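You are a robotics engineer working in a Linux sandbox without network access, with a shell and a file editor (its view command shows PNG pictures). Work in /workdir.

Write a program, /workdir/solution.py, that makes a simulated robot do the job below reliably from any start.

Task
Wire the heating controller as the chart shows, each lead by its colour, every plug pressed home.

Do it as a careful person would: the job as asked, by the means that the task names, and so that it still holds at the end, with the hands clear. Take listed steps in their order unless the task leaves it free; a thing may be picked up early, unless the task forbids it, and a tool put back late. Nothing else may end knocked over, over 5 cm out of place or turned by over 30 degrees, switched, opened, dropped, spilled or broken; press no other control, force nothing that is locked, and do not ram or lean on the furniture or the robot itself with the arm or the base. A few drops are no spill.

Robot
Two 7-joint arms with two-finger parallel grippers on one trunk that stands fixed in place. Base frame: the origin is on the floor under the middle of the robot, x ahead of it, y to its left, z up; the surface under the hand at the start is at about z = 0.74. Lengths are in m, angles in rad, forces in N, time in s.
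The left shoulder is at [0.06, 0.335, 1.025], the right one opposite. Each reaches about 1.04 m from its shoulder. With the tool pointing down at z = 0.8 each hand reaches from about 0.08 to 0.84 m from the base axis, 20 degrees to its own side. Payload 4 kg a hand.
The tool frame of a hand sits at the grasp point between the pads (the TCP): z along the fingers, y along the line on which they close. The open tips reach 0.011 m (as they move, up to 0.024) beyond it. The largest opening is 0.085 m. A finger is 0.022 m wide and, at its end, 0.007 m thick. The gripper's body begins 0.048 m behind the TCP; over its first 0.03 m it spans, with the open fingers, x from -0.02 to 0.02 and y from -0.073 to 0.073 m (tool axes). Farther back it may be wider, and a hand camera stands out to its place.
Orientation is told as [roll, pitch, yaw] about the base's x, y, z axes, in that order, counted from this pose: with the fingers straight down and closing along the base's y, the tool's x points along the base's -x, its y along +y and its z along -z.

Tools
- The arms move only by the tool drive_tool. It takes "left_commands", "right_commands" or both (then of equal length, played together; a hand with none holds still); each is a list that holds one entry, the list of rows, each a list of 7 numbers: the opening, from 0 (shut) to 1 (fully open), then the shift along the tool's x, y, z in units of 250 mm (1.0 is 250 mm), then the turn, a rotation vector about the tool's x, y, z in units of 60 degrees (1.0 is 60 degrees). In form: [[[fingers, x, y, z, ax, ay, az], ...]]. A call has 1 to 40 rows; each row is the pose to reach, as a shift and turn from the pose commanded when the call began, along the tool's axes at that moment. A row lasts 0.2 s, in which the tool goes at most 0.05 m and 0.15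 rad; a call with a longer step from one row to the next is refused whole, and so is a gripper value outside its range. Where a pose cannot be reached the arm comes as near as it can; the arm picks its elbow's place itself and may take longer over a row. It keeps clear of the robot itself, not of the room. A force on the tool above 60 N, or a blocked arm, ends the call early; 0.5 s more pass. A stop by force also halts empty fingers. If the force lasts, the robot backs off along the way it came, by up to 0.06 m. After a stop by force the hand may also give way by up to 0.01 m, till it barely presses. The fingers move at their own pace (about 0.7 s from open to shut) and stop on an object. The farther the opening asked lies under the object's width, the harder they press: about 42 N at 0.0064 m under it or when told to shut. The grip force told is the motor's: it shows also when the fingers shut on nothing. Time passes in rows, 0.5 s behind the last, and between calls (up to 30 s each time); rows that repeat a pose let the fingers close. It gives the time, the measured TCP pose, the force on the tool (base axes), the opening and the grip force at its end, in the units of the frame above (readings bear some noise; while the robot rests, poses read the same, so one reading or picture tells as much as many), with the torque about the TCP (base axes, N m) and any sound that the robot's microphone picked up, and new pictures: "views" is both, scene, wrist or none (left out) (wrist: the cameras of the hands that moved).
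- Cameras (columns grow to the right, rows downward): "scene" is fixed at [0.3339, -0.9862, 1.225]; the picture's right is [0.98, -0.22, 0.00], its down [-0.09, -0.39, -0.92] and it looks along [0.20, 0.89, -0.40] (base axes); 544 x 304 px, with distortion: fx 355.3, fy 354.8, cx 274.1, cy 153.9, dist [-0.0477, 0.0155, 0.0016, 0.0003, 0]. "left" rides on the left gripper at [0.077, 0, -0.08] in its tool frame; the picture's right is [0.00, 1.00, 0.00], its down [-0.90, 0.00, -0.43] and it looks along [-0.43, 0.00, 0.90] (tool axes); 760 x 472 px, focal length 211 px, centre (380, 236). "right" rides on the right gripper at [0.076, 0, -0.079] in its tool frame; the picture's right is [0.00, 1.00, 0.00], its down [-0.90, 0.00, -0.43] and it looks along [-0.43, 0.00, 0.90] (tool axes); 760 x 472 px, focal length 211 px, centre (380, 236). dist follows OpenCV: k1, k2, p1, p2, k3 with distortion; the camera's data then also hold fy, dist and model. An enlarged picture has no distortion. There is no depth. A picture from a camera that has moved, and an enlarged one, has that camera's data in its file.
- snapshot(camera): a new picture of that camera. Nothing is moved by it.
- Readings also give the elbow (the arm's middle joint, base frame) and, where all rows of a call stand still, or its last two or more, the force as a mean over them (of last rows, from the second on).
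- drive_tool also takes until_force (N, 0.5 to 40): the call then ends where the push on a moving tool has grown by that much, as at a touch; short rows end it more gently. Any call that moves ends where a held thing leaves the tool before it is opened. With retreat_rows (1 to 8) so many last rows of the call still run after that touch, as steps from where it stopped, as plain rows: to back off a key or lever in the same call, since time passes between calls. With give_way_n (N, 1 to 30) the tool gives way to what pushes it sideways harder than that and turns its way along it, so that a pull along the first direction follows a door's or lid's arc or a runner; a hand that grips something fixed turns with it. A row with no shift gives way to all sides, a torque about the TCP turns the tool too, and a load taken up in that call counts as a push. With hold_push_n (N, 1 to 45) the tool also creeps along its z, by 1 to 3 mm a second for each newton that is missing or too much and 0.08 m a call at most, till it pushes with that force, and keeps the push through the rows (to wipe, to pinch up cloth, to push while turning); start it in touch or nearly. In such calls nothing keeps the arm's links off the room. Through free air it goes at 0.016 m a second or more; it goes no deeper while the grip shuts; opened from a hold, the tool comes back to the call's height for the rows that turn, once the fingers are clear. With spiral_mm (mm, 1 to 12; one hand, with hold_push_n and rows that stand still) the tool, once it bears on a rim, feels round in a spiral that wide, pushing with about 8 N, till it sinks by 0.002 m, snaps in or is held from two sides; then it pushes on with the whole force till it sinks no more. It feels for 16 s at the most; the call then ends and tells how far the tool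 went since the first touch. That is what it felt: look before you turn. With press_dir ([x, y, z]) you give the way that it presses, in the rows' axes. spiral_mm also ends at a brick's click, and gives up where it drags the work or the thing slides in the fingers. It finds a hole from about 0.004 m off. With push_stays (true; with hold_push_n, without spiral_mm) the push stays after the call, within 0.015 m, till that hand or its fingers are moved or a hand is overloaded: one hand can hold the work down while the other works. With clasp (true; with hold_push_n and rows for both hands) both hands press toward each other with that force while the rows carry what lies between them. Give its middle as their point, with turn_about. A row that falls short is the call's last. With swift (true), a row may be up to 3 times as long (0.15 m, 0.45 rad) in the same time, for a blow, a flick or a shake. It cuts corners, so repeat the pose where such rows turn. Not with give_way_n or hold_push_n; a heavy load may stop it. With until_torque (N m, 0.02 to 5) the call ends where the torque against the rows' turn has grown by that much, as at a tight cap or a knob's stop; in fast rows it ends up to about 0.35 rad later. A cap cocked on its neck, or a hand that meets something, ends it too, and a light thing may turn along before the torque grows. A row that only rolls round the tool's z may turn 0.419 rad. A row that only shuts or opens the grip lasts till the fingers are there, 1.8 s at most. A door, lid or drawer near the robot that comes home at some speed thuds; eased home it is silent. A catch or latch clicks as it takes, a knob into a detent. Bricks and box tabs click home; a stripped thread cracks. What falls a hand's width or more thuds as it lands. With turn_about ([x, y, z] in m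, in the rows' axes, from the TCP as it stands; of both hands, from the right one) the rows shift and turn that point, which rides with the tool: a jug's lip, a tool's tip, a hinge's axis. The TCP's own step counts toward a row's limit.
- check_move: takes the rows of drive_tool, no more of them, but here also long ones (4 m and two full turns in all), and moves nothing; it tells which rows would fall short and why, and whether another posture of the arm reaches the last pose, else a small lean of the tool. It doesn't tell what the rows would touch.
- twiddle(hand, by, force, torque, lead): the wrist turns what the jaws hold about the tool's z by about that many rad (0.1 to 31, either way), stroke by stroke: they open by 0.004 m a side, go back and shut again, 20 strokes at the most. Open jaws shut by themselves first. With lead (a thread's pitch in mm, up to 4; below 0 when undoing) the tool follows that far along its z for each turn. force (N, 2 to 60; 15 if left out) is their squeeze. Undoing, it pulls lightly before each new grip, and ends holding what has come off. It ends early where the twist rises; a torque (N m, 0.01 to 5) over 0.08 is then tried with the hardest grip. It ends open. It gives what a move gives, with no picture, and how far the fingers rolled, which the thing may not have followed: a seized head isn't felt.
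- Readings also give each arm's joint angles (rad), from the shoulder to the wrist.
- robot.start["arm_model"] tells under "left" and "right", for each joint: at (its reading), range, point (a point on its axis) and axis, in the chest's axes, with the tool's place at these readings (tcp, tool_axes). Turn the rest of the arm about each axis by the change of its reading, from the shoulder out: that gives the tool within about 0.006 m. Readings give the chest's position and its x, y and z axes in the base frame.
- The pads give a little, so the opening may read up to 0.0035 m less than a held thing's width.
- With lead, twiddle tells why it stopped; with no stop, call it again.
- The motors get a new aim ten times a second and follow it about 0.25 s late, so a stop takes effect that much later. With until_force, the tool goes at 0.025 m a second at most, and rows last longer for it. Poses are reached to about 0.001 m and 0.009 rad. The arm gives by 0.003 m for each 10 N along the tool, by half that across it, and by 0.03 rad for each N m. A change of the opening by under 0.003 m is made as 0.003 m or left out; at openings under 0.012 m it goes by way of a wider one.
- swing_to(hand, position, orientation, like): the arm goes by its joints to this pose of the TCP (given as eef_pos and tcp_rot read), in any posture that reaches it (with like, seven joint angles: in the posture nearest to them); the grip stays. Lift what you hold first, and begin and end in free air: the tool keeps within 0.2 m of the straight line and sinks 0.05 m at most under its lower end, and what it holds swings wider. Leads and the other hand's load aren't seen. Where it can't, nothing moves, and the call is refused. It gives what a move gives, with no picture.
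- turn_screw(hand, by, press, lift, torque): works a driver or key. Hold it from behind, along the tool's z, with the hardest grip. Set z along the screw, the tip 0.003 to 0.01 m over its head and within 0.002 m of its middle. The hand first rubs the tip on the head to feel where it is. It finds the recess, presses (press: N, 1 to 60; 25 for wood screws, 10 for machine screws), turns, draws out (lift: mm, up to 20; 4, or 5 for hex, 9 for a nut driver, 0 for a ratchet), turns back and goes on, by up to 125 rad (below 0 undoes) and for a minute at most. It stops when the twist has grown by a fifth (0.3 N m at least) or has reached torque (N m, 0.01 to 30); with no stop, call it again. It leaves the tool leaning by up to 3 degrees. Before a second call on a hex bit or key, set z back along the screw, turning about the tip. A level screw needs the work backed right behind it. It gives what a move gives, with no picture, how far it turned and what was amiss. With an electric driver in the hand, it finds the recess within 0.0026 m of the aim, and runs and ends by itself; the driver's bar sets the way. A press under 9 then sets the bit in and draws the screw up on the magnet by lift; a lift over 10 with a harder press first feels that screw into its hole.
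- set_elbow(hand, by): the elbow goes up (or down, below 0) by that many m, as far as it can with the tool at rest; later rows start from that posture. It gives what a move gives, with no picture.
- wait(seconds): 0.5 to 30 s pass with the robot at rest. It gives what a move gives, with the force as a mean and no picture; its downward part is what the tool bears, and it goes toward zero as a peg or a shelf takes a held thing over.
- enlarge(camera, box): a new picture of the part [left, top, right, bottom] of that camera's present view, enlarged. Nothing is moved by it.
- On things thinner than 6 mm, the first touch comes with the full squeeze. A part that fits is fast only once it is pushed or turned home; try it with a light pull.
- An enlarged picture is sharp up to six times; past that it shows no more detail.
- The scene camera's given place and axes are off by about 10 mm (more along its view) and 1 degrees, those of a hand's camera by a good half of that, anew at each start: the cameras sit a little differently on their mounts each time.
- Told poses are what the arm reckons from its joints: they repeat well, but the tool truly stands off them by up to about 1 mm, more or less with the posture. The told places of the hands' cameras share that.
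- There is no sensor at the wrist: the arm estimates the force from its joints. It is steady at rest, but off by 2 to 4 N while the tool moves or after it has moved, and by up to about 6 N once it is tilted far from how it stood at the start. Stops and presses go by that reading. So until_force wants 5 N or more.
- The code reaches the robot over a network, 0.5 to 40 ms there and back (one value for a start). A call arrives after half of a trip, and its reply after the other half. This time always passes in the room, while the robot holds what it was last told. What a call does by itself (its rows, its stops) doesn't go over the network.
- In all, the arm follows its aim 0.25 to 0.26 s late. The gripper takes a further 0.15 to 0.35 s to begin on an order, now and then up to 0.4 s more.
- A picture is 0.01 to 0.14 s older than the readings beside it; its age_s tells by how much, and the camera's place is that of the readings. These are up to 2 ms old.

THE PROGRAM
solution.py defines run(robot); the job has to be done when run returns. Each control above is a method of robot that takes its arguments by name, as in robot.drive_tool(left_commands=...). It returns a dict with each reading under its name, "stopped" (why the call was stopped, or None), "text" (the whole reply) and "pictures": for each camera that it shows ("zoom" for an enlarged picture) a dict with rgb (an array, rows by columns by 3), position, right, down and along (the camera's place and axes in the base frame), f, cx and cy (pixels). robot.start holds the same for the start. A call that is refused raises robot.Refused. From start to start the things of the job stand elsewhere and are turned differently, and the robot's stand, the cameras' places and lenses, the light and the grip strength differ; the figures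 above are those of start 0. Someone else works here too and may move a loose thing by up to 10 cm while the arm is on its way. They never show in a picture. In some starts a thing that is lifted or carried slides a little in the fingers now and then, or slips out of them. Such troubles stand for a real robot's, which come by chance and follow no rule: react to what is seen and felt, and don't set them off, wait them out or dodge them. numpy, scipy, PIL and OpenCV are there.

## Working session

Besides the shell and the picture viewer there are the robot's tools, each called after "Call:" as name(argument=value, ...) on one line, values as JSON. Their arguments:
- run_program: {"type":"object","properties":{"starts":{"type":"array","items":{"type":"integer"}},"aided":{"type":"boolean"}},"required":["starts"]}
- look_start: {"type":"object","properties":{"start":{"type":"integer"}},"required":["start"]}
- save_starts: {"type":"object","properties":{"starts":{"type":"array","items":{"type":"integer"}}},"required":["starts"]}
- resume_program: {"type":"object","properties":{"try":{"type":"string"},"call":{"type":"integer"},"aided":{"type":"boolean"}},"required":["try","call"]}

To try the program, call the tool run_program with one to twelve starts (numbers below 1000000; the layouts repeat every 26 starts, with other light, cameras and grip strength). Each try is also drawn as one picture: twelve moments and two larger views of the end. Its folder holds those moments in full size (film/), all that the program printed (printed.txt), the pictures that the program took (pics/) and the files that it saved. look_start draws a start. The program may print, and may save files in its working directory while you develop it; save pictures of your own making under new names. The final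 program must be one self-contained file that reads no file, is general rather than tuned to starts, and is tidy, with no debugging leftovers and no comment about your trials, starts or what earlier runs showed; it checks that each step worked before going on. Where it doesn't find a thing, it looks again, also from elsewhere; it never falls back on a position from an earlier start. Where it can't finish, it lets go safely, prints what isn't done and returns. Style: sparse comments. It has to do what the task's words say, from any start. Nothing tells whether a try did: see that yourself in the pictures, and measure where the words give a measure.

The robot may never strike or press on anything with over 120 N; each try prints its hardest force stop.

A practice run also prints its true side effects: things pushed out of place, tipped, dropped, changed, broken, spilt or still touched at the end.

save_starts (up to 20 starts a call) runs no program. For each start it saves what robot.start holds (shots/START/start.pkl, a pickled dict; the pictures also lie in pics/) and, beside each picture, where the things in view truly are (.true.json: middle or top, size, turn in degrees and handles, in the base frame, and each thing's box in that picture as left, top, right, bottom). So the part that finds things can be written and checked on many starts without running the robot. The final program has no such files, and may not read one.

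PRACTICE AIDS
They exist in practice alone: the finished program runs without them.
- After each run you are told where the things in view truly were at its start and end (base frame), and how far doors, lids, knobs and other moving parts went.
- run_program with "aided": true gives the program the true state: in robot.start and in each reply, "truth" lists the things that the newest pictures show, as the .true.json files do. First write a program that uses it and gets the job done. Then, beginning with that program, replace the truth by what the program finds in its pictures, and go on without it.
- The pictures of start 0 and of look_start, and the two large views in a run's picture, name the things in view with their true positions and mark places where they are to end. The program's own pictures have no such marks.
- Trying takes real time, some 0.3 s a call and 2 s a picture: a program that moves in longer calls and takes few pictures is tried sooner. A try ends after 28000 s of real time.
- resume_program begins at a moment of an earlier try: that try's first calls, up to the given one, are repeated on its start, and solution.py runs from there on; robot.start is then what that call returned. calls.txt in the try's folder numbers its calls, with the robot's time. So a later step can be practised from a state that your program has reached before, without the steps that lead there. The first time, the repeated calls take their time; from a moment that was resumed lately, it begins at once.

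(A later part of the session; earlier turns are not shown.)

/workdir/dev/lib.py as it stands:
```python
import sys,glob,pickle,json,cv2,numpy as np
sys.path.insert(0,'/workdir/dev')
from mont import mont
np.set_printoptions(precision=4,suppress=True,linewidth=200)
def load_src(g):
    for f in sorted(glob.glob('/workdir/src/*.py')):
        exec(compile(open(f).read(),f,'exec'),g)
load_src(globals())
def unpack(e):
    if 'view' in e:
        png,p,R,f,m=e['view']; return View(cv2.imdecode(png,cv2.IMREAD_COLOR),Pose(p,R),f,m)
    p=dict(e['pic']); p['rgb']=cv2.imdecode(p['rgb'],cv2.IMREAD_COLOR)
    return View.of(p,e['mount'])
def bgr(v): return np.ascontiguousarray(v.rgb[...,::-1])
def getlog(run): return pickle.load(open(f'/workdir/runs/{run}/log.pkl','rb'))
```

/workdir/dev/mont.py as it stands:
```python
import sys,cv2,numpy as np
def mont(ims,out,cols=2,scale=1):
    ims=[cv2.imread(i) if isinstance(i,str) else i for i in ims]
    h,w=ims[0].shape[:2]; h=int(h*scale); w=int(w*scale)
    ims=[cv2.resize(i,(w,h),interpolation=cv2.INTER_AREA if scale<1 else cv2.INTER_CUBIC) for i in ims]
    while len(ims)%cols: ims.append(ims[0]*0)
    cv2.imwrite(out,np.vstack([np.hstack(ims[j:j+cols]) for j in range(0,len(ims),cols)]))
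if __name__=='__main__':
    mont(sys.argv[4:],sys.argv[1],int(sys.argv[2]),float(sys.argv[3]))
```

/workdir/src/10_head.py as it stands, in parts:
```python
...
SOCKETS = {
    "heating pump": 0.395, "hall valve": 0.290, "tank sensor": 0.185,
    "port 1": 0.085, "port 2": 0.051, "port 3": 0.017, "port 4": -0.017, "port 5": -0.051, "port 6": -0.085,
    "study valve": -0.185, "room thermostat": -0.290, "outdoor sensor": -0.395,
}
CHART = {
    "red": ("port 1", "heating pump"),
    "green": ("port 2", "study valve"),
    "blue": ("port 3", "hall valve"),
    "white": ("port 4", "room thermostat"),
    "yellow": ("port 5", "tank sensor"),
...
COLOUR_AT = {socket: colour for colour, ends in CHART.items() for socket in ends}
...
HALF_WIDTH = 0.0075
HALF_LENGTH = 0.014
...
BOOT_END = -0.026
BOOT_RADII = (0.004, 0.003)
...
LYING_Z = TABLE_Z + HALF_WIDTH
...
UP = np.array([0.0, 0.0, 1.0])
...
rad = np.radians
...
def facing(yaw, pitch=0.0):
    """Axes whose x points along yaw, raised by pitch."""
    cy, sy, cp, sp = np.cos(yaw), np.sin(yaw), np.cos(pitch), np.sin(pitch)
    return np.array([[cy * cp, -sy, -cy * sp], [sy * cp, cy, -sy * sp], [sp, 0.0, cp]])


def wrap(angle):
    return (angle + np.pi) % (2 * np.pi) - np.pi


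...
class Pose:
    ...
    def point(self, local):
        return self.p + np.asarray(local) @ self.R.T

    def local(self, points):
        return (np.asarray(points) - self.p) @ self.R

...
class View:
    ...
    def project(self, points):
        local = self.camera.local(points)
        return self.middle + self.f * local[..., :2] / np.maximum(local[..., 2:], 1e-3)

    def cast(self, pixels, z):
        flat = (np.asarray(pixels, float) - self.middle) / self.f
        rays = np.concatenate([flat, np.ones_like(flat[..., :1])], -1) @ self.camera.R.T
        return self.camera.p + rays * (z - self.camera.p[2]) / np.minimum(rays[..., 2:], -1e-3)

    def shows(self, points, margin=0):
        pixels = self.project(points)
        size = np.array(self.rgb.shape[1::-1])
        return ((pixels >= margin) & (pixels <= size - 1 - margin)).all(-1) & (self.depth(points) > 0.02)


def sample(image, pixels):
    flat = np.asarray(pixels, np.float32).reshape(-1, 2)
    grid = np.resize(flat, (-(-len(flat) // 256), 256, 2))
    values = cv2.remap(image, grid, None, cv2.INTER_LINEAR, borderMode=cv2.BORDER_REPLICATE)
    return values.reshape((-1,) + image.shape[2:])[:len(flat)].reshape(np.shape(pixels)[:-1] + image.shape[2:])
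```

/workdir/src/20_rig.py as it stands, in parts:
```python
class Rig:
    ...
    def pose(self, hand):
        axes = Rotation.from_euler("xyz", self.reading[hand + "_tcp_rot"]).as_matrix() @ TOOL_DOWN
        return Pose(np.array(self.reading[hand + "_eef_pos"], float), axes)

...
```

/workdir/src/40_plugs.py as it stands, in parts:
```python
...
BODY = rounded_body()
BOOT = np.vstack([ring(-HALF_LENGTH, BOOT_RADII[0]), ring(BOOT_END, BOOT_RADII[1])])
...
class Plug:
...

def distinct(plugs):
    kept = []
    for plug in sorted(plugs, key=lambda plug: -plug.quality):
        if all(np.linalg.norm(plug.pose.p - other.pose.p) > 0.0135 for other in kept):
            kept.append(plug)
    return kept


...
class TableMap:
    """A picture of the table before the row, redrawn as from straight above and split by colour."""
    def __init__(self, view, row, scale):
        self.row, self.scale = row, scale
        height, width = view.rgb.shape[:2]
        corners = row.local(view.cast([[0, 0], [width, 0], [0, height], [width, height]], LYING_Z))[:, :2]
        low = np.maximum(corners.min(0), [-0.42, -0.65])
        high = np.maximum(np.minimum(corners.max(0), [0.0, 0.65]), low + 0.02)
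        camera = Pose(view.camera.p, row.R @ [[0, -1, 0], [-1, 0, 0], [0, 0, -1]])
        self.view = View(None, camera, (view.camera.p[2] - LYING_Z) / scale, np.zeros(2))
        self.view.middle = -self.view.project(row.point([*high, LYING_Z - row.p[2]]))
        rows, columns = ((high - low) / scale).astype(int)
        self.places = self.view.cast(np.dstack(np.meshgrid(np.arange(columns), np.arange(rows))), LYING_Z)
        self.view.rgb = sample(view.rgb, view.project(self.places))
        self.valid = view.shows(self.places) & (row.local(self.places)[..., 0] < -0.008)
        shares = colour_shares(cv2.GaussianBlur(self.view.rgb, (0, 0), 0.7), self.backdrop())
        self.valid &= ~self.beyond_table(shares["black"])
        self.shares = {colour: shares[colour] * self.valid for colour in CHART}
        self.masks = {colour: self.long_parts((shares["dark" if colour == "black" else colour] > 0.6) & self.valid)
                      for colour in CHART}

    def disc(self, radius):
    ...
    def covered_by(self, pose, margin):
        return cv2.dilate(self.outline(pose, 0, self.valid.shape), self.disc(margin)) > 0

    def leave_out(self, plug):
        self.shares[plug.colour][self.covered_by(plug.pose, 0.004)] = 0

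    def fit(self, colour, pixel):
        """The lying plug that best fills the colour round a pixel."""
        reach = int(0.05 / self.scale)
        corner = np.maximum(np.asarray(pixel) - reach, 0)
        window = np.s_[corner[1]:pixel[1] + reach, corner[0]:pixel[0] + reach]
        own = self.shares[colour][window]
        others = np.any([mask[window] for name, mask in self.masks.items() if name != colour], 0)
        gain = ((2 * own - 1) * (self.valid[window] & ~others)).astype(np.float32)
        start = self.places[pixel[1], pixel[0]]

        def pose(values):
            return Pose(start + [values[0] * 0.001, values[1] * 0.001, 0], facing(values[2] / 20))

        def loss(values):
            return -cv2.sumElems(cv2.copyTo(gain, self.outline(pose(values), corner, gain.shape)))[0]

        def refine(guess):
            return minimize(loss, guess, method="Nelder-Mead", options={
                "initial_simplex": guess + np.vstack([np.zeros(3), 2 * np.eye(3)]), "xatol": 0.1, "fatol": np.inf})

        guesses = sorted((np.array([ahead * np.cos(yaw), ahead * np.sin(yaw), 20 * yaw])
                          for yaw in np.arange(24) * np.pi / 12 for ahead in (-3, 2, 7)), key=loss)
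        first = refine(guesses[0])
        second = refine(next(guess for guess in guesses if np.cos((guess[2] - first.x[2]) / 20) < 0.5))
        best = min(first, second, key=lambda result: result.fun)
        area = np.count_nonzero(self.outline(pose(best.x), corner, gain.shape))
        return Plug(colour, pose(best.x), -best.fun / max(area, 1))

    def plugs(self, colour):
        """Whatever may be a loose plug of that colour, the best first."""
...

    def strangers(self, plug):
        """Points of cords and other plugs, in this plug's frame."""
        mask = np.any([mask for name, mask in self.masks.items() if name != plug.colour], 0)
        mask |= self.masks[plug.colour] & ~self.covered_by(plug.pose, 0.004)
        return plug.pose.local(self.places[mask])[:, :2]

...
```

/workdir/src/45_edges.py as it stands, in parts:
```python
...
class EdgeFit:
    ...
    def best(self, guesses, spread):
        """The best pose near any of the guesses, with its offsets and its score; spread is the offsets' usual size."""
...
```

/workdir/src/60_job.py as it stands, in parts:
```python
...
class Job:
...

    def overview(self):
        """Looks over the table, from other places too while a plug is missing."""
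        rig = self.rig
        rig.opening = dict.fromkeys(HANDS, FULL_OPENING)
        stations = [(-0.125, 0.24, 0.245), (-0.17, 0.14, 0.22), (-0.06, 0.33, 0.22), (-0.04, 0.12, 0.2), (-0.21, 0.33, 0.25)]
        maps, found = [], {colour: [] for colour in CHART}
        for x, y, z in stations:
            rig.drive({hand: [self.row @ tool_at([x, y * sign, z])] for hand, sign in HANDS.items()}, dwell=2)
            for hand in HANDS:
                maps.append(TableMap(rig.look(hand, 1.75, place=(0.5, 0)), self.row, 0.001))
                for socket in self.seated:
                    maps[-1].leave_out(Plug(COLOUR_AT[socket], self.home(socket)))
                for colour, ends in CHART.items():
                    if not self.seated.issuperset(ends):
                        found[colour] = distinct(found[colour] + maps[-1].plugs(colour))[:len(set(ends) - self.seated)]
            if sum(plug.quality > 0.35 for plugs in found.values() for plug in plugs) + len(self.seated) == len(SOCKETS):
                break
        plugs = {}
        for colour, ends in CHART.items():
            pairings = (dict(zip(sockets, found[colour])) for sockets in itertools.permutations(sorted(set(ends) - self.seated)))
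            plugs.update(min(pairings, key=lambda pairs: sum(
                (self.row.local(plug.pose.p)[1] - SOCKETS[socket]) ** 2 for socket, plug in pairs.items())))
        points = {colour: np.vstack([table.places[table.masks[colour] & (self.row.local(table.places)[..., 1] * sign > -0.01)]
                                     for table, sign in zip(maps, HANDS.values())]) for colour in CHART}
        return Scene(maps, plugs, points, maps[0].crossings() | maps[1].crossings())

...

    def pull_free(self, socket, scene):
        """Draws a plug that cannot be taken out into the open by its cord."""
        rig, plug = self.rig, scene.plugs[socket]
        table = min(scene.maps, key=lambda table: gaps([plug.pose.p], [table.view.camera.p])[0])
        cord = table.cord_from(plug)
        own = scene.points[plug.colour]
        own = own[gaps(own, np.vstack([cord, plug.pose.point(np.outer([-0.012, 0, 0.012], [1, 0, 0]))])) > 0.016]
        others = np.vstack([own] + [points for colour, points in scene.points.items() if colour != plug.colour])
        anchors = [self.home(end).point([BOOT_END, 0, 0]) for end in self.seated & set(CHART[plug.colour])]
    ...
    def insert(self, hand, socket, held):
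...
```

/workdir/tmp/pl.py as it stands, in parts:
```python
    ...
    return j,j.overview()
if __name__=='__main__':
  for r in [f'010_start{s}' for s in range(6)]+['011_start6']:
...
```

View /workdir/runs/013_start0/film.png

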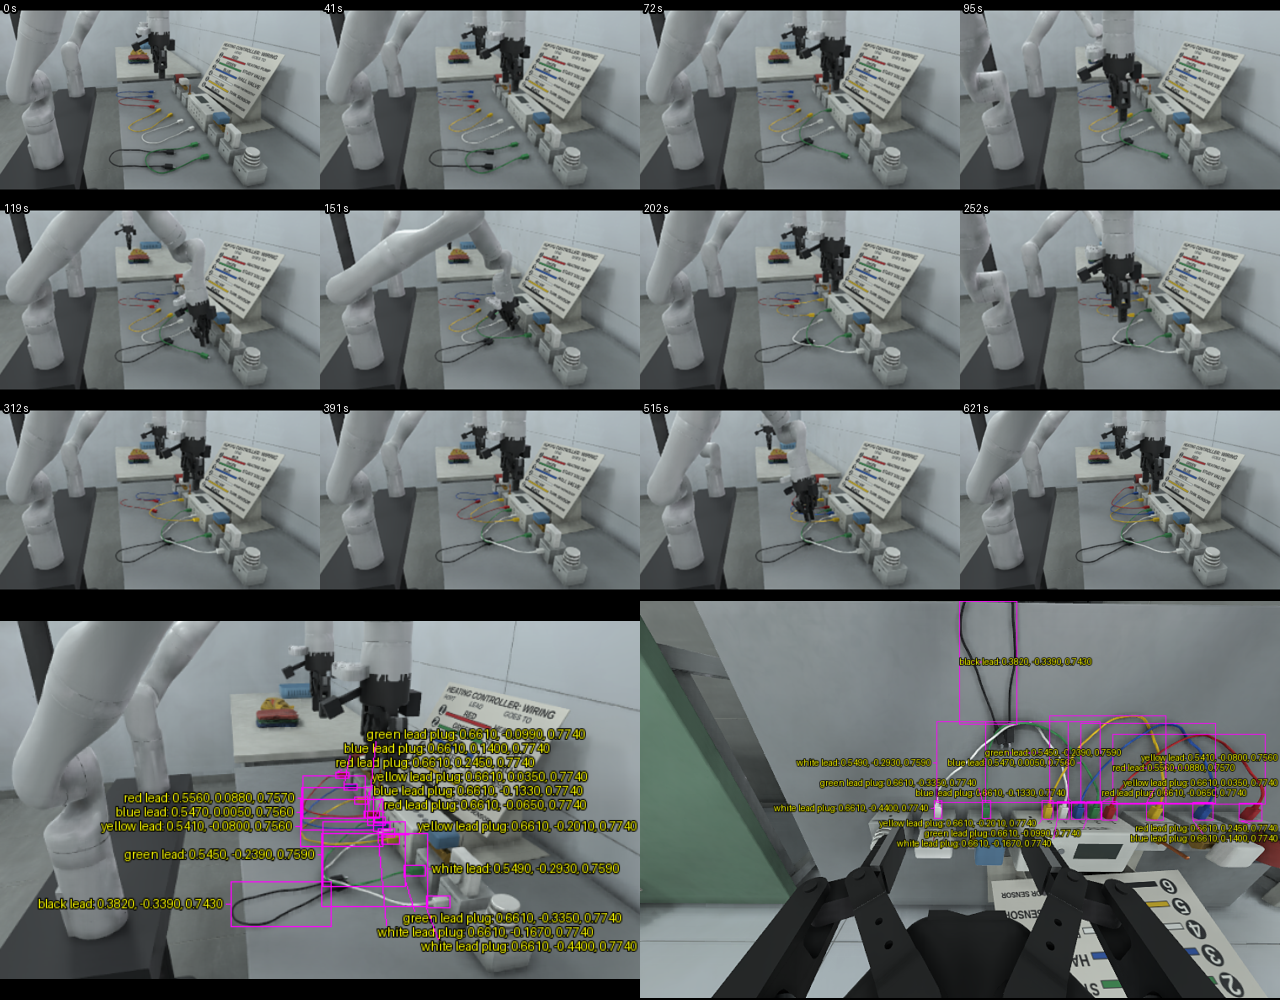

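```bash
cd /workdir && cat > dev/ov.py <<'EOF'
import sys; sys.path.insert(0,'/workdir/dev')
from lib import *
def topdown(entries,row,scale=0.0016,y0=0.56,y1=-0.56):
    xs=np.arange(0.03,-0.37,-scale); ys=np.arange(y0,y1,-scale)
    P=row.point(np.dstack([*np.meshgrid(xs,ys,indexing='ij'),np.full((len(xs),len(ys)),0.7475-row.p[2])]))
    out=np.zeros(P.shape[:2]+(3,),np.uint8); best=np.full(P.shape[:2],9.0)
    for e in entries:
        v=unpack(e); d=np.abs(P[...,1]-v.camera.p[1]); ok=v.shows(P)&(d<best)
        im=sample(bgr(v),v.project(P)).astype(np.float32); im*=130/np.median(im[v.shows(P)],0)
        out[ok]=im.clip(0,255)[ok]; best[ok]=d[ok]
    def px(p):
        l=row.local(p); return np.round(np.stack([(y0-l[...,1])/scale,(0.03-l[...,0])/scale],-1)).astype(np.int32)
    return out,px
def groups(L):
    ov=[e for e in L['log'] if e['by']=='overview']; out=[]
    for e in ov:
        if not out or e['note'].get('n',e['time'])!=out[-1][-1]['note'].get('n',out[-1][-1]['time']): out.append([])
        out[-1].append(e)
    return out
def sheet(L,g,k,det=True,**kw):
    row=Pose(*L['row']); im,px=topdown(g[:2],row,**kw)
    cv2.putText(im,'%d t=%.0f'%(k,g[0]['time']),(5,im.shape[0]-8),0,0.6,(255,255,255),2)
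    sc=L.get('scenes',{}).get(g[0]['note'].get('n'))
    if sc and det:
        for s,(p,R,q) in sc['plugs'].items():
            P=Pose(p,R); cv2.arrowedLine(im,px(P.point([0,0,0])),px(P.point([0.035,0,0])),(255,0,255) if s!=sc.get('socket') else (0,255,255),1,tipLength=0.2)
    return im
if __name__=='__main__':
    L=getlog(sys.argv[1]); G=list(enumerate(groups(L)))
    if len(sys.argv)>2: G=eval('G['+sys.argv[2]+']') if ':' in sys.argv[2] else [G[int(i)] for i in sys.argv[2].split(',')]
    kw={}
    if len(sys.argv)>3: kw=dict(y0=float(sys.argv[3]),y1=float(sys.argv[4]),scale=0.001)
    ims=[sheet(L,g,k,**kw) for k,g in G]
    cols=max(1,min(len(ims),round(1900/ims[0].shape[1]) if len(ims)>4 else round(1400/ims[0].shape[1])))
    mont(ims,'/workdir/tmp/a.png',cols,min(1,1900/cols/ims[0].shape[1]))
EOF
python dev/ov.py 013_start0 0,1,4,5,6,7 0.2 -0.4
```

```text
(no output)
```

View /workdir/tmp/a.png

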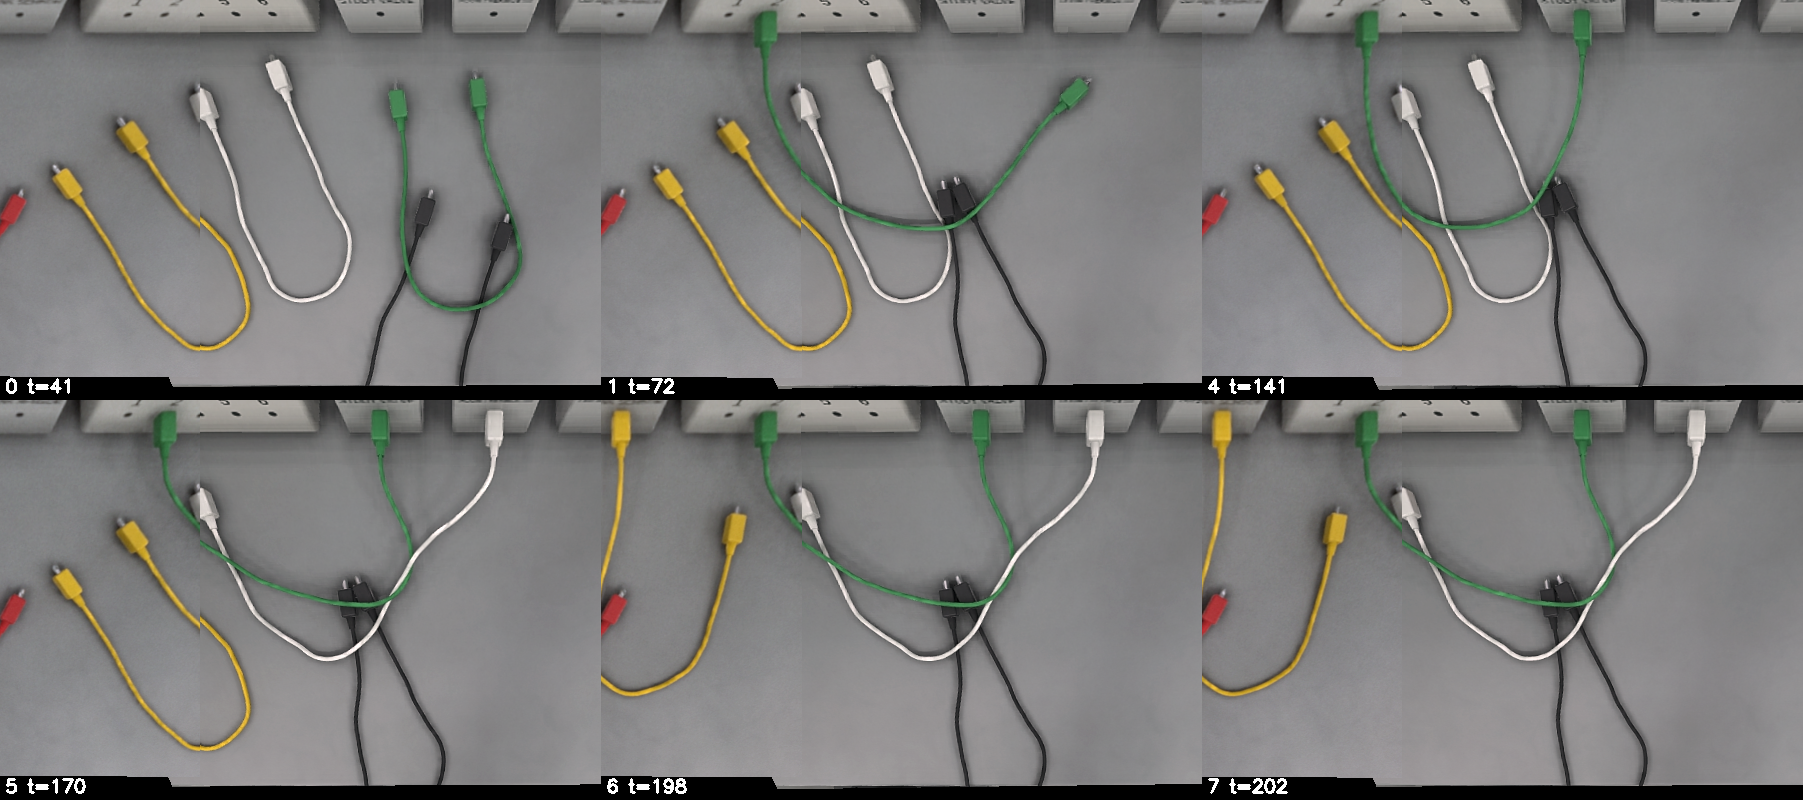

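```bash
cd /workdir && cat > tmp/rep.py <<'EOF'
import sys,time; sys.path.insert(0,'dev')
from lib import *
import lib,ov; lib.NOTE={}
class FakeRig:
    def __init__(s,es): s.es=list(es); s.last={}
    def drive(s,*a,**k): pass
    def look(s,h,*a,**k):
        if s.es: e=s.es.pop(0); s.last[e['hand']]=e
        return unpack(s.last[h])
def groups(L):
    out=[]; prev=None
    for e in L['log']:
        if e['by']=='overview':
            if 'n' in e['note']: new=not out or e['note']['n']!=out[-1][-1]['note']['n']
            else: new=not out or (e['hand']=='left' and abs(Pose(*L['row']).local(e['tool'][0])[1]-0.24)<0.01)
            if new: out.append([])
            out[-1].append(e)
    return out
def scene_of(es,row):
    j=Job(FakeRig(es)); j.row=row; j.seated=set(es[0].get('note',{}).get('seated',()))
    return j,j.overview()
def draw(L,g,k,**kw):
    row=Pose(*L['row']); im,px=ov.topdown(g[:2],row,**kw); j,sc=scene_of(g,row)
    for s,p in sc.plugs.items():
        P=p.pose; cv2.arrowedLine(im,px(P.point([0,0,0])),px(P.point([0.035,0,0])),(255,0,255),1,tipLength=0.2)
        cv2.putText(im,'%.0f'%(100*p.quality),px(P.point([0.04,0,0])),0,0.4,(255,255,0),1)
    cv2.putText(im,'%s t=%.0f'%(k,g[0]['time']),(5,im.shape[0]-8),0,0.6,(255,255,255),2)
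    return im
if __name__=='__main__':
    ims=[]
    for a in sys.argv[1:]:
        run,t,y=a.split(':'); L=getlog(run); g=min(groups(L),key=lambda g:abs(g[0]['time']-float(t)))
        ims.append(draw(L,g,run,y0=float(y)+0.25,y1=float(y)-0.25,scale=0.001))
    mont(ims,'tmp/a.png',min(len(ims),3))
EOF
python tmp/rep.py 013_start1:70:-0.3 013_start2:388:-0.3 013_start0:72:-0.15 013_start0:198:-0.15 013_start0:202:0.2 013_start0:231:0.2
```

```text
(no output)
```

View /workdir/tmp/a.png

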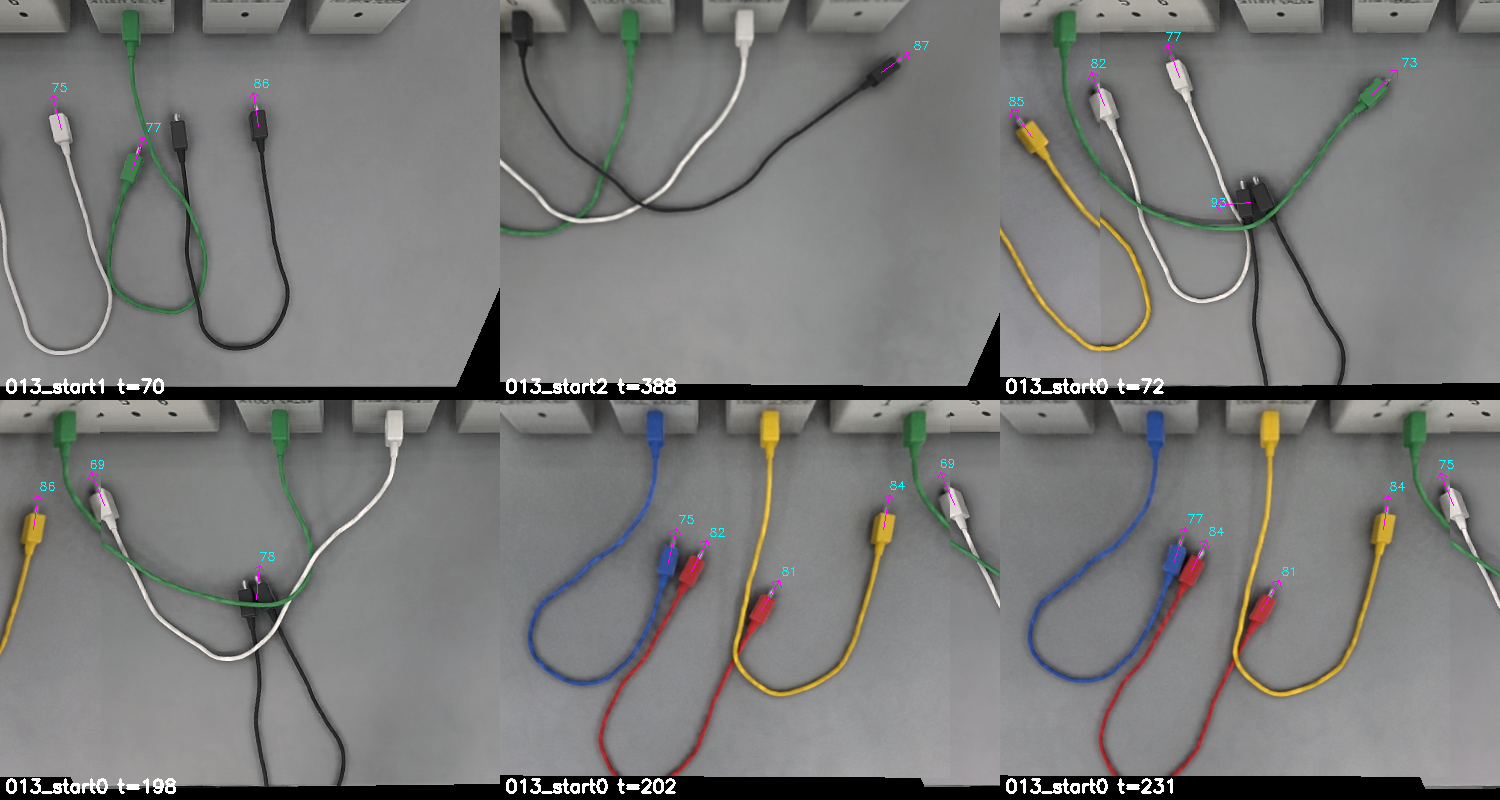

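```bash
cd /workdir && cat > tmp/blk.py <<'EOF'
import sys; sys.path.insert(0,'tmp')
from rep import *
ims=[]
for a in sys.argv[1:]:
    run,t=a.split(':'); L=getlog(run); row=Pose(*L['row']); g=min(groups(L),key=lambda g:abs(g[0]['time']-float(t)))
    for e in g[:2]:
        T=TableMap(unpack(e),row,0.001)
        im=bgr(T.view).copy(); s=(T.shares['black']*255).astype(np.uint8); s=cv2.cvtColor(s,cv2.COLOR_GRAY2BGR); s[T.masks['black']]=(0,255,0)
        for p in T.plugs('black'):
            print(run,e['hand'],row.local(p.pose.p),np.degrees(p.pose.yaw).round(),round(p.quality,2))
            cv2.arrowedLine(im,T.view.project(p.pose.p).astype(int),T.view.project(p.pose.point([0.035,0,0])).astype(int),(255,0,255),1)
        ims+=[cv2.resize(im,(760,380)),cv2.resize(s,(760,380))]
mont(ims,'tmp/a.png',2,0.9)
EOF
python tmp/blk.py 013_start1:70 013_start0:198
```

```text
013_start1 left [-0.0293  0.6508 -0.0264] -2.0 0.52
013_start1 right [-0.0215 -0.6543 -0.0264] -179.0 0.87
013_start1 right [-0.0965 -0.3082 -0.0264] 8.0 0.86
013_start1 right [-0.1067 -0.2288 -0.0264] 7.0 0.8
013_start0 left [-0.0245  0.6556 -0.0267] 179.0 0.75
013_start0 right [-0.1695 -0.1555 -0.0267] -5.0 0.78
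013_start0 right [-0.0224 -0.6525 -0.0267] -15.0 0.75
013_start0 right [-0.0405 -0.6531 -0.0267] -163.0 0.74
```

View /workdir/tmp/a.png

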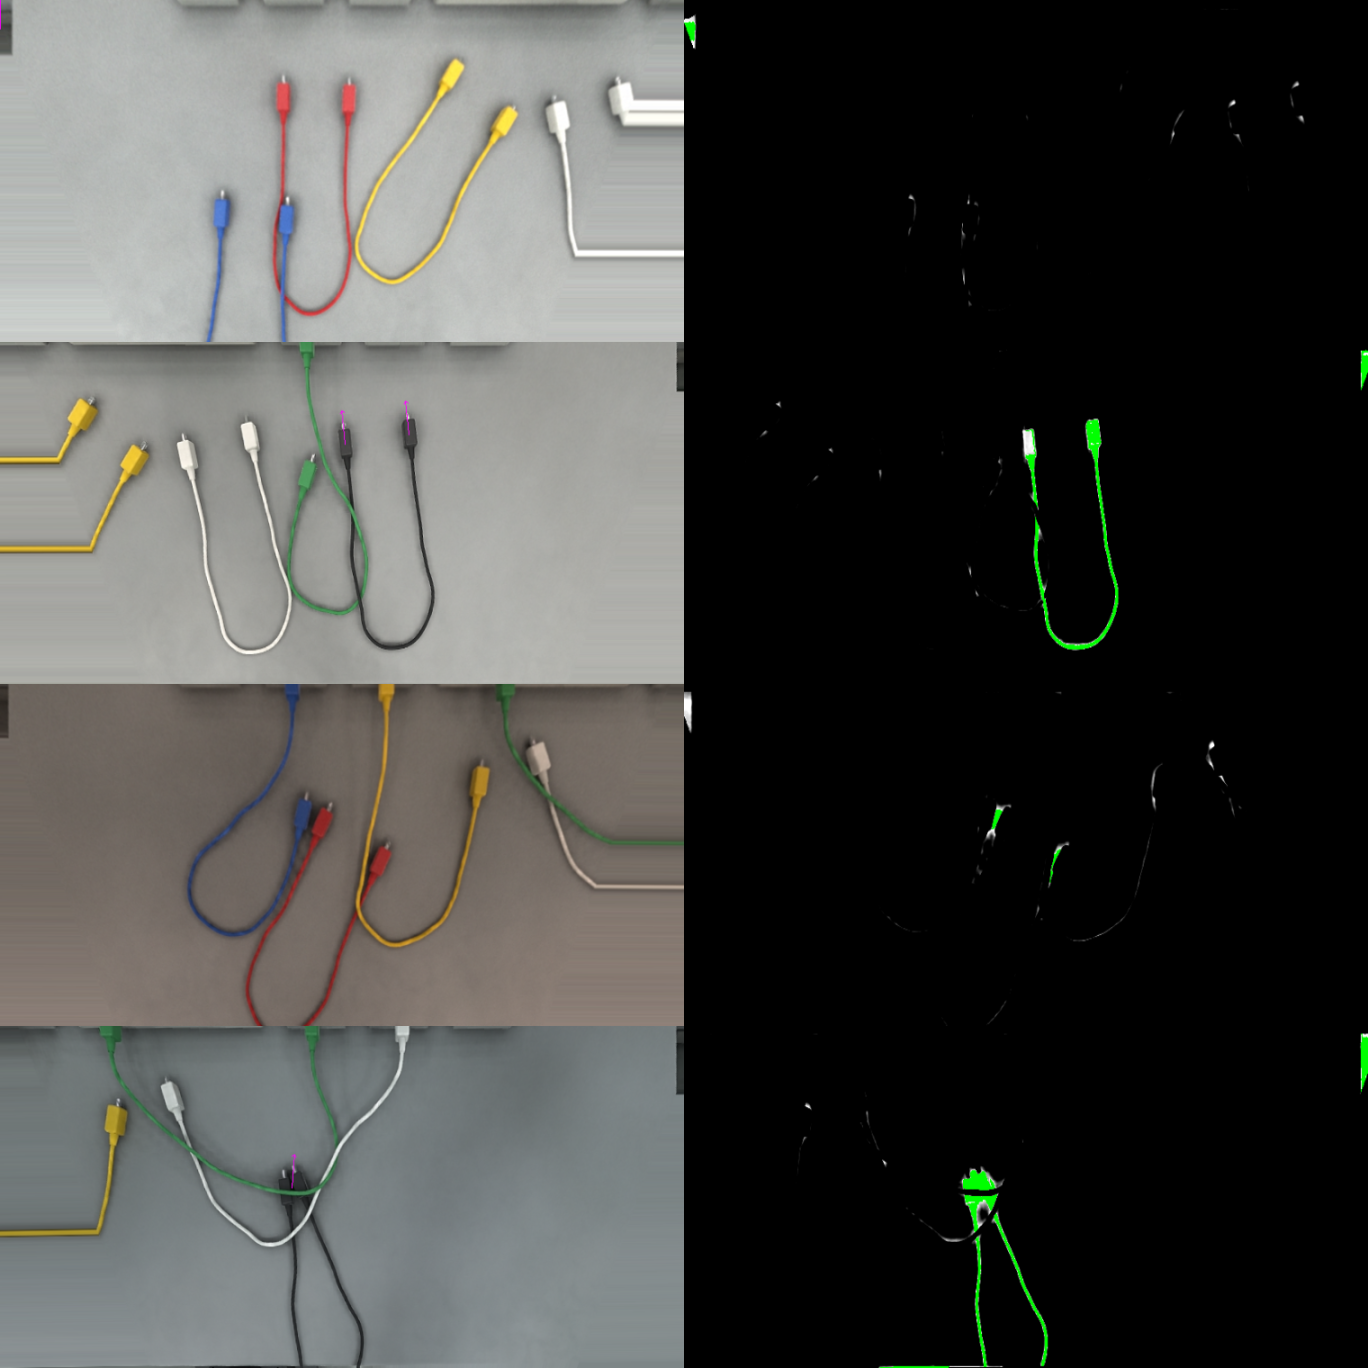

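```bash
cd /workdir && python - <<'EOF'
import re
s=open('src/40_plugs.py').read()
a=s.index('    def fit(self, colour, pixel):'); b=s.index('    def strangers(self, plug):')
new='''    def window(self, image, place, reach):
        """The part of an image round a place on the table, and the pixel at its corner."""
        half = int(reach / self.scale)
        corner = np.round(self.view.project(place)) - half
        return cv2.warpAffine(image, np.column_stack([np.eye(2), -corner]), (2 * half + 1,) * 2), corner

    def cord_support(self, colour, pose):
        """How clearly a cord of that colour leaves a plug there, from 0 to 1."""
        along = np.arange(0.002, 0.04, 0.002)
        bends = np.linspace(-0.9, 0.9, 13)[:, None] * (0.3 + along / 0.04)
        steps = -0.002 * np.stack([np.cos(bends), np.sin(bends), 0 * bends], -1)
        line = [BOOT_END, 0, 0] + np.cumsum(steps, 1)
        aside = 2.75 * np.cross(steps, UP)
        middle, left, right = sample(self.shares[colour], self.view.project(pose.point([line, line + aside, line - aside])))
        open_ = sample(self.unhidden(colour), self.view.project(pose.point(line)))
        ridge = np.clip(1.3 * (middle - np.minimum(left, right)), 0, 1)
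        return np.max(((ridge * open_).sum(1) + 1.5) / (open_.sum(1) + 3))

    def unhidden(self, colour):
        others = np.any([mask for name, mask in self.masks.items() if name != colour], 0)
        return (self.valid & (cv2.dilate(others.astype(np.uint8), self.disc(0.001)) == 0)).astype(np.float32)

    def filled(self, gain, pose):
        """How well the gain fills the outline of a plug, from -1 to 1."""
        part, corner = self.window(gain, pose.p, 0.04)
        return cv2.mean(part, self.outline(pose, corner, part.shape))[0]

    def guesses(self, gain):
        """The lying poses, a few for each heading, that fit the thick patches of a colour."""
        thick = cv2.GaussianBlur(np.clip(gain, -0.5, 1), (0, 0), 0.004 / self.scale)
        for _ in range(4):
            _, peak, _, (column, row) = cv2.minMaxLoc(thick)
            if peak < 0.3:
                return
            cv2.circle(thick, (column, row), int(0.02 / self.scale), 0, -1)
            place = self.places[row, column]
            wide, wide_corner = self.window(gain, place, 0.06)
            part, corner = self.window(gain, place, 0.04)
            for yaw in rad(np.arange(0, 360, 10)):
                outline = self.outline(Pose(place, facing(yaw)), corner, part.shape)
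                fills = cv2.matchTemplate(wide, np.float32(outline / outline.sum()), cv2.TM_CCORR)
                for _ in range(3):
                    _, fill, _, pixel = cv2.minMaxLoc(fills)
                    cv2.circle(fills, pixel, int(0.007 / self.scale), 0, -1)
                    if fill > 0.2:
                        shift = pixel + wide_corner - corner
                        yield Pose(self.view.cast(shift + [column, row], LYING_Z), facing(yaw)), fill

    def refined(self, gain, pose):
        part, corner = self.window(gain, pose.p, 0.05)

        def moved(values):
            return Pose(pose.p + [values[0] * 0.001, values[1] * 0.001, 0], facing(pose.yaw + values[2] / 25))

        def loss(values):
            return -cv2.mean(part, self.outline(moved(values), corner, part.shape))[0] + 0.001 * values @ values

        return moved(minimize(loss, np.zeros(3), method="Nelder-Mead", options={
            "initial_simplex": np.vstack([np.zeros(3), 1.5 * np.eye(3)]), "xatol": 0.1, "fatol": np.inf}).x)

    def plugs(self, colour):
        """The two likeliest loose plugs of that colour, as far as there are any."""
        gain = (2 * self.shares[colour] - 1) * self.unhidden(colour)

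        def rated(pose, fill):
            return Plug(colour, pose, fill * (0.3 + 0.7 * self.cord_support(colour, pose)))

        def worth(pair):
            return sum(plug.quality for plug in pair) - 0.1 * overlap(*(plug.pose for plug in pair)) / 0.002

        options = sorted(itertools.starmap(rated, self.guesses(gain)), key=lambda plug: -plug.quality)
        options = [plug for plug in options[:60] if plug.quality > 0.15]
        pairs = itertools.product(options[:12], options)
        chosen = max((pair for pair in pairs if overlap(*(plug.pose for plug in pair)) < 0.004), key=worth, default=options[:1])
        found = []
        for plug in chosen:
            rest = gain.copy()
            for other in set(chosen) - {plug}:
                rest[self.covered_by(other.pose, 0) & ~self.covered_by(plug.pose, 0)] = -0.5
            pose = self.refined(rest, plug.pose)
            found.append(rated(pose, self.filled(rest, pose)))
        return [plug for plug in found if plug.quality > 0.2]

'''
s=s[:a]+new+s[b:]
s=s.replace('''def distinct(plugs):
    kept = []
    for plug in sorted(plugs, key=lambda plug: -plug.quality):
        if all(np.linalg.norm(plug.pose.p - other.pose.p) > 0.0135 for other in kept):
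''','''def overlap(one, other):
    """By how much two lying plugs would reach into each other."""
    along = np.outer([-0.024, -0.017, -0.007, 0, 0.007], [1, 0, 0])
    radii = np.array([BOOT_RADII[1], BOOT_RADII[0], *[HALF_WIDTH] * 3])
    apart = np.linalg.norm(one.point(along)[:, None] - other.point(along), axis=2)
    return max(0.0, np.max(radii[:, None] + radii - apart))


def distinct(plugs):
    kept = []
    for plug in sorted(plugs, key=lambda plug: -plug.quality):
        if all(overlap(plug.pose, other.pose) < 0.005 for other in kept):
''')
s=s.replace("[-0.42, -0.65]","[-0.42, -0.62]").replace("[0.0, 0.65]","[0.0, 0.62]")
s=s.replace('''                      for colour in CHART}

    def disc''','''                      for colour in CHART}
        self.unhidden = functools.cache(self.unhidden)

    def disc''')
open('src/40_plugs.py','w').write(s)
EOF
time python tmp/rep.py 013_start1:70:-0.3 013_start0:141:-0.15 013_start0:72:-0.15 013_start0:198:-0.15 013_start0:202:0.2 013_start0:492:-0.15
```

```text
real	0m28.093s
user	0m26.885s
sys	0m0.734s
```

View /workdir/tmp/a.png

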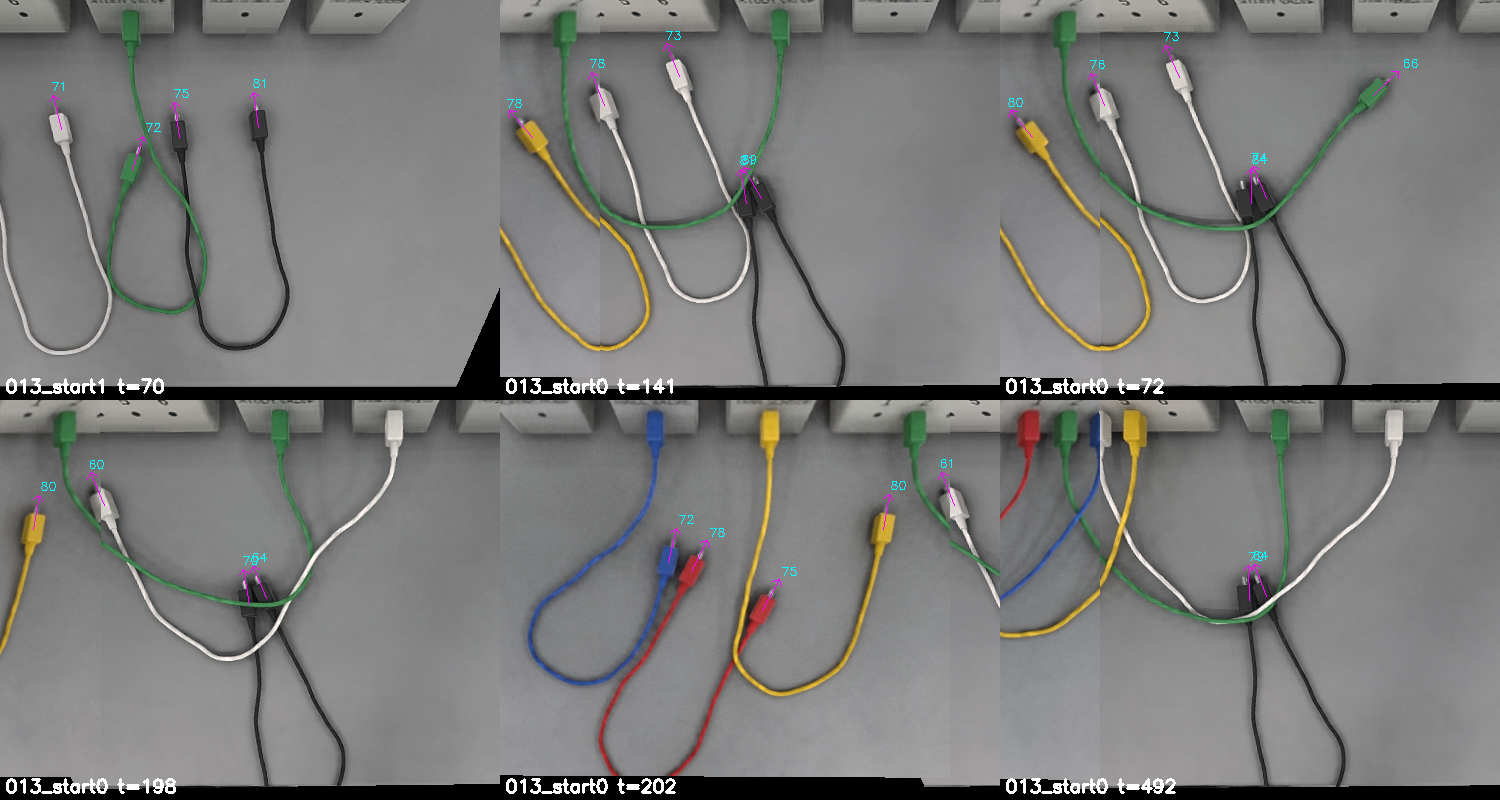

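```bash
cd /workdir && cat > tmp/acc.py <<'EOF'
import sys; sys.path.insert(0,'tmp')
from rep import *
def true_plugs(e):
    out=[]
    t=e['truth']
    if not t: return out
    for x in (t if isinstance(t,list) else sum(t.values(),[])):
        if x['name'].endswith('plug'): out.append(x)
    return out
if __name__=='__main__':
    L=getlog('013_start1'); e=[e for e in L['log'] if e['by']=='close_look'][0]; print(str(e['truth'])[:700])
EOF
python tmp/acc.py
```

```text
[{'name': 'red lead', 'centre': [0.444, 0.168, 0.743], 'corners': [[0.551, 0.124, 0.747], [0.553, 0.203, 0.747], [0.372, 0.202, 0.742], [0.371, 0.138, 0.742]], 'top_z': 0.747}, {'name': 'red lead plug', 'centre': [0.576, 0.203, 0.747], 'size': [0.015, 0.015, 0.048], 'yaw': -91.0, 'tilt': 90, 'foot_top_z': [0.74, 0.755]}, {'name': 'red lead plug', 'centre': [0.575, 0.123, 0.747], 'size': [0.015, 0.015, 0.048], 'yaw': -93.0, 'tilt': 90, 'foot_top_z': [0.74, 0.755]}, {'name': 'blue lead', 'centre': [0.326, 0.249, 0.739], 'corners': [[0.436, 0.28, 0.747], [0.248, 0.282, 0.729], [0.245, 0.228, 0.727], [0.429, 0.201, 0.748]], 'top_z': 0.748}, {'name': 'blue lead plug', 'centre': [0.459, 0.279, 0.7
```

```bash
cd /workdir && cat > tmp/acc.py <<'EOF'
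import sys; sys.path.insert(0,'tmp')
from rep import *
def true_plugs(e,colour=None):
    return [(x['name'].split()[0],np.array(x['centre']),rad(x['yaw']+90),x['tilt']) for x in e['truth'] or [] if x['name'].endswith('plug') and (colour is None or x['name'].startswith(colour))]
if __name__=='__main__':
    errs=[];ts=[]
    for run in sys.argv[1:]:
        L=getlog(run); row=Pose(*L['row'])
        for e in L['log']:
            if e['by']!='close_look': continue
            c=e['note']['colour']; t0=time.time(); T=TableMap(unpack(e),row,0.0004)
            for s in e['note']['seated']: T.leave_out(Plug(COLOUR_AT[s],row@Pose(np.array([-HALF_LENGTH,SOCKETS[s],0]),np.eye(3))))
            ps=T.plugs(c); ts.append(time.time()-t0)
            if not ps: print(run,round(e['time']),c,'none'); continue
            p=min(ps,key=lambda p:np.linalg.norm(p.pose.p-e['point']))
            tp=true_plugs(e,c)
            if not tp: print(run,round(e['time']),c,'q %.2f'%p.quality,len(ps),(1000*(p.pose.p-e['point'])).round(1)); continue
            t=min(tp,key=lambda t:np.linalg.norm(t[1]-p.pose.p)); d=1000*p.pose.local(t[1]); dy=np.degrees(wrap(t[2]-p.pose.yaw))
            errs.append([*d,dy,p.quality])
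            if abs(d[0])>1.5 or abs(d[1])>1.2 or abs(dy)>3: print(run,round(e['time']),c,d.round(1),round(dy,1),t[3],'q %.2f'%p.quality,len(ps))
    errs=np.array(errs); print(errs.mean(0),errs.std(0),len(errs),np.mean(ts))
EOF
python tmp/acc.py 013_start{0,1,2,3}
```

```text
013_start0 78 black none
013_start0 88 blue [-1.  -1.3 -0.5] -1.0 90 q 0.78 1
013_start0 349 black none
013_start0 443 black q 0.67 2 [-1.7 -6.4  0. ]
013_start0 487 black none
013_start0 499 black q 0.68 2 [-1.  -7.7  0. ]
013_start0 515 black q 0.68 2 [-2.4 -5.5  0. ]
013_start0 529 black q 0.67 2 [-1.8 -6.2  0. ]
013_start0 552 black q 0.64 2 [-2.6 -6.6  0. ]
013_start0 563 black none
013_start0 573 black q 0.65 2 [-2.8 -7.   0. ]
013_start0 592 black none
013_start1 46 green [ 0.5  1.7 -0.5] -0.2 90 q 0.81 2
013_start1 135 yellow [-0.3  2.  -0.5] -0.0 90 q 0.84 2
013_start1 163 black q 0.87 2 [ 0.3 -0.2  0. ]
013_start1 221 yellow [ 0.2  1.4 -0.5] 0.1 90 q 0.83 1
013_start1 278 black q 0.68 1 [0.5 0.4 0. ]
013_start1 306 red [-0.1  1.2 -0.5] 0.7 90 q 0.84 1
013_start1 333 blue [ 0.4  1.7 -0.5] 0.1 90 q 0.69 2
013_start1 359 blue [ 1.   1.4 -0.5] -0.3 90 q 0.79 1
013_start2 44 yellow [-0.5  1.3 -0.5] -0.1 90 q 0.87 2
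013_start2 73 white [-0.1  1.3 -0.5] -0.2 90 q 0.94 2
013_start2 129 yellow [ 0.2  1.2 -0.5] 0.0 90 q 0.80 1
013_start2 158 red [-0.2  1.4 -0.5] -0.4 90 q 0.87 1
013_start2 188 blue [-1.9 -0.2 -0.5] 0.2 90 q 0.85 1
013_start2 216 green [-0.9  1.6 -0.5] -0.8 90 q 0.84 2
013_start2 247 green [-0.4  1.8 -0.5] 0.3 90 q 0.84 1
013_start2 303 white [-0.7  1.6 -0.5] 0.6 90 q 0.90 1
013_start2 331 black q 0.85 2 [1.8 0.5 0. ]
013_start2 361 blue [-1.6 -0.8 -0.5] -0.0 90 q 0.80 1
013_start2 415 black q 0.87 1 [-1.2 -0.1  0. ]
013_start3 252 black q 0.84 2 [ 0.3 -1.7  0. ]
013_start3 340 black q 0.86 1 [-0.6 -1.   0. ]
[-0.4441  0.4848 -0.4545 -0.0501  0.8462] [0.6321 0.8627 0.2083 0.4189 0.0467] 44 1.1332585498934886
```

```bash
cd /workdir && cat > tmp/cl.py <<'EOF'
import sys; sys.path.insert(0,'tmp')
from rep import *
ims=[]
for a in sys.argv[1:]:
    run,t=a.split(':'); L=getlog(run); row=Pose(*L['row'])
    e=min([e for e in L['log'] if e['by']!='overview'],key=lambda e:abs(e['time']-float(t))); v=unpack(e); im=bgr(v).copy(); c=e['note'].get('colour')
    if e['by'] in('close_look','pull_free','cord_at'):
        T=TableMap(v,row,0.0004)
        for p in T.plugs(c):
            for part in (BODY,BOOT): cv2.polylines(im,[cv2.convexHull(v.project(p.pose.point(part)).astype(np.int32))],True,(255,0,255),1)
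    cv2.circle(im,v.project(e['point']).astype(int),3,(0,255,255),1)
    cv2.putText(im,'%s %.0f %s %s'%(run[4:],e['time'],c,e['by']),(5,460),0,0.8,(255,255,255),2); ims.append(im)
mont(ims,'tmp/a.png',min(3,len(ims)),0.7)
EOF
python tmp/cl.py 013_start0:{78,349,443,208,218,238}
```

```text
(no output)
```

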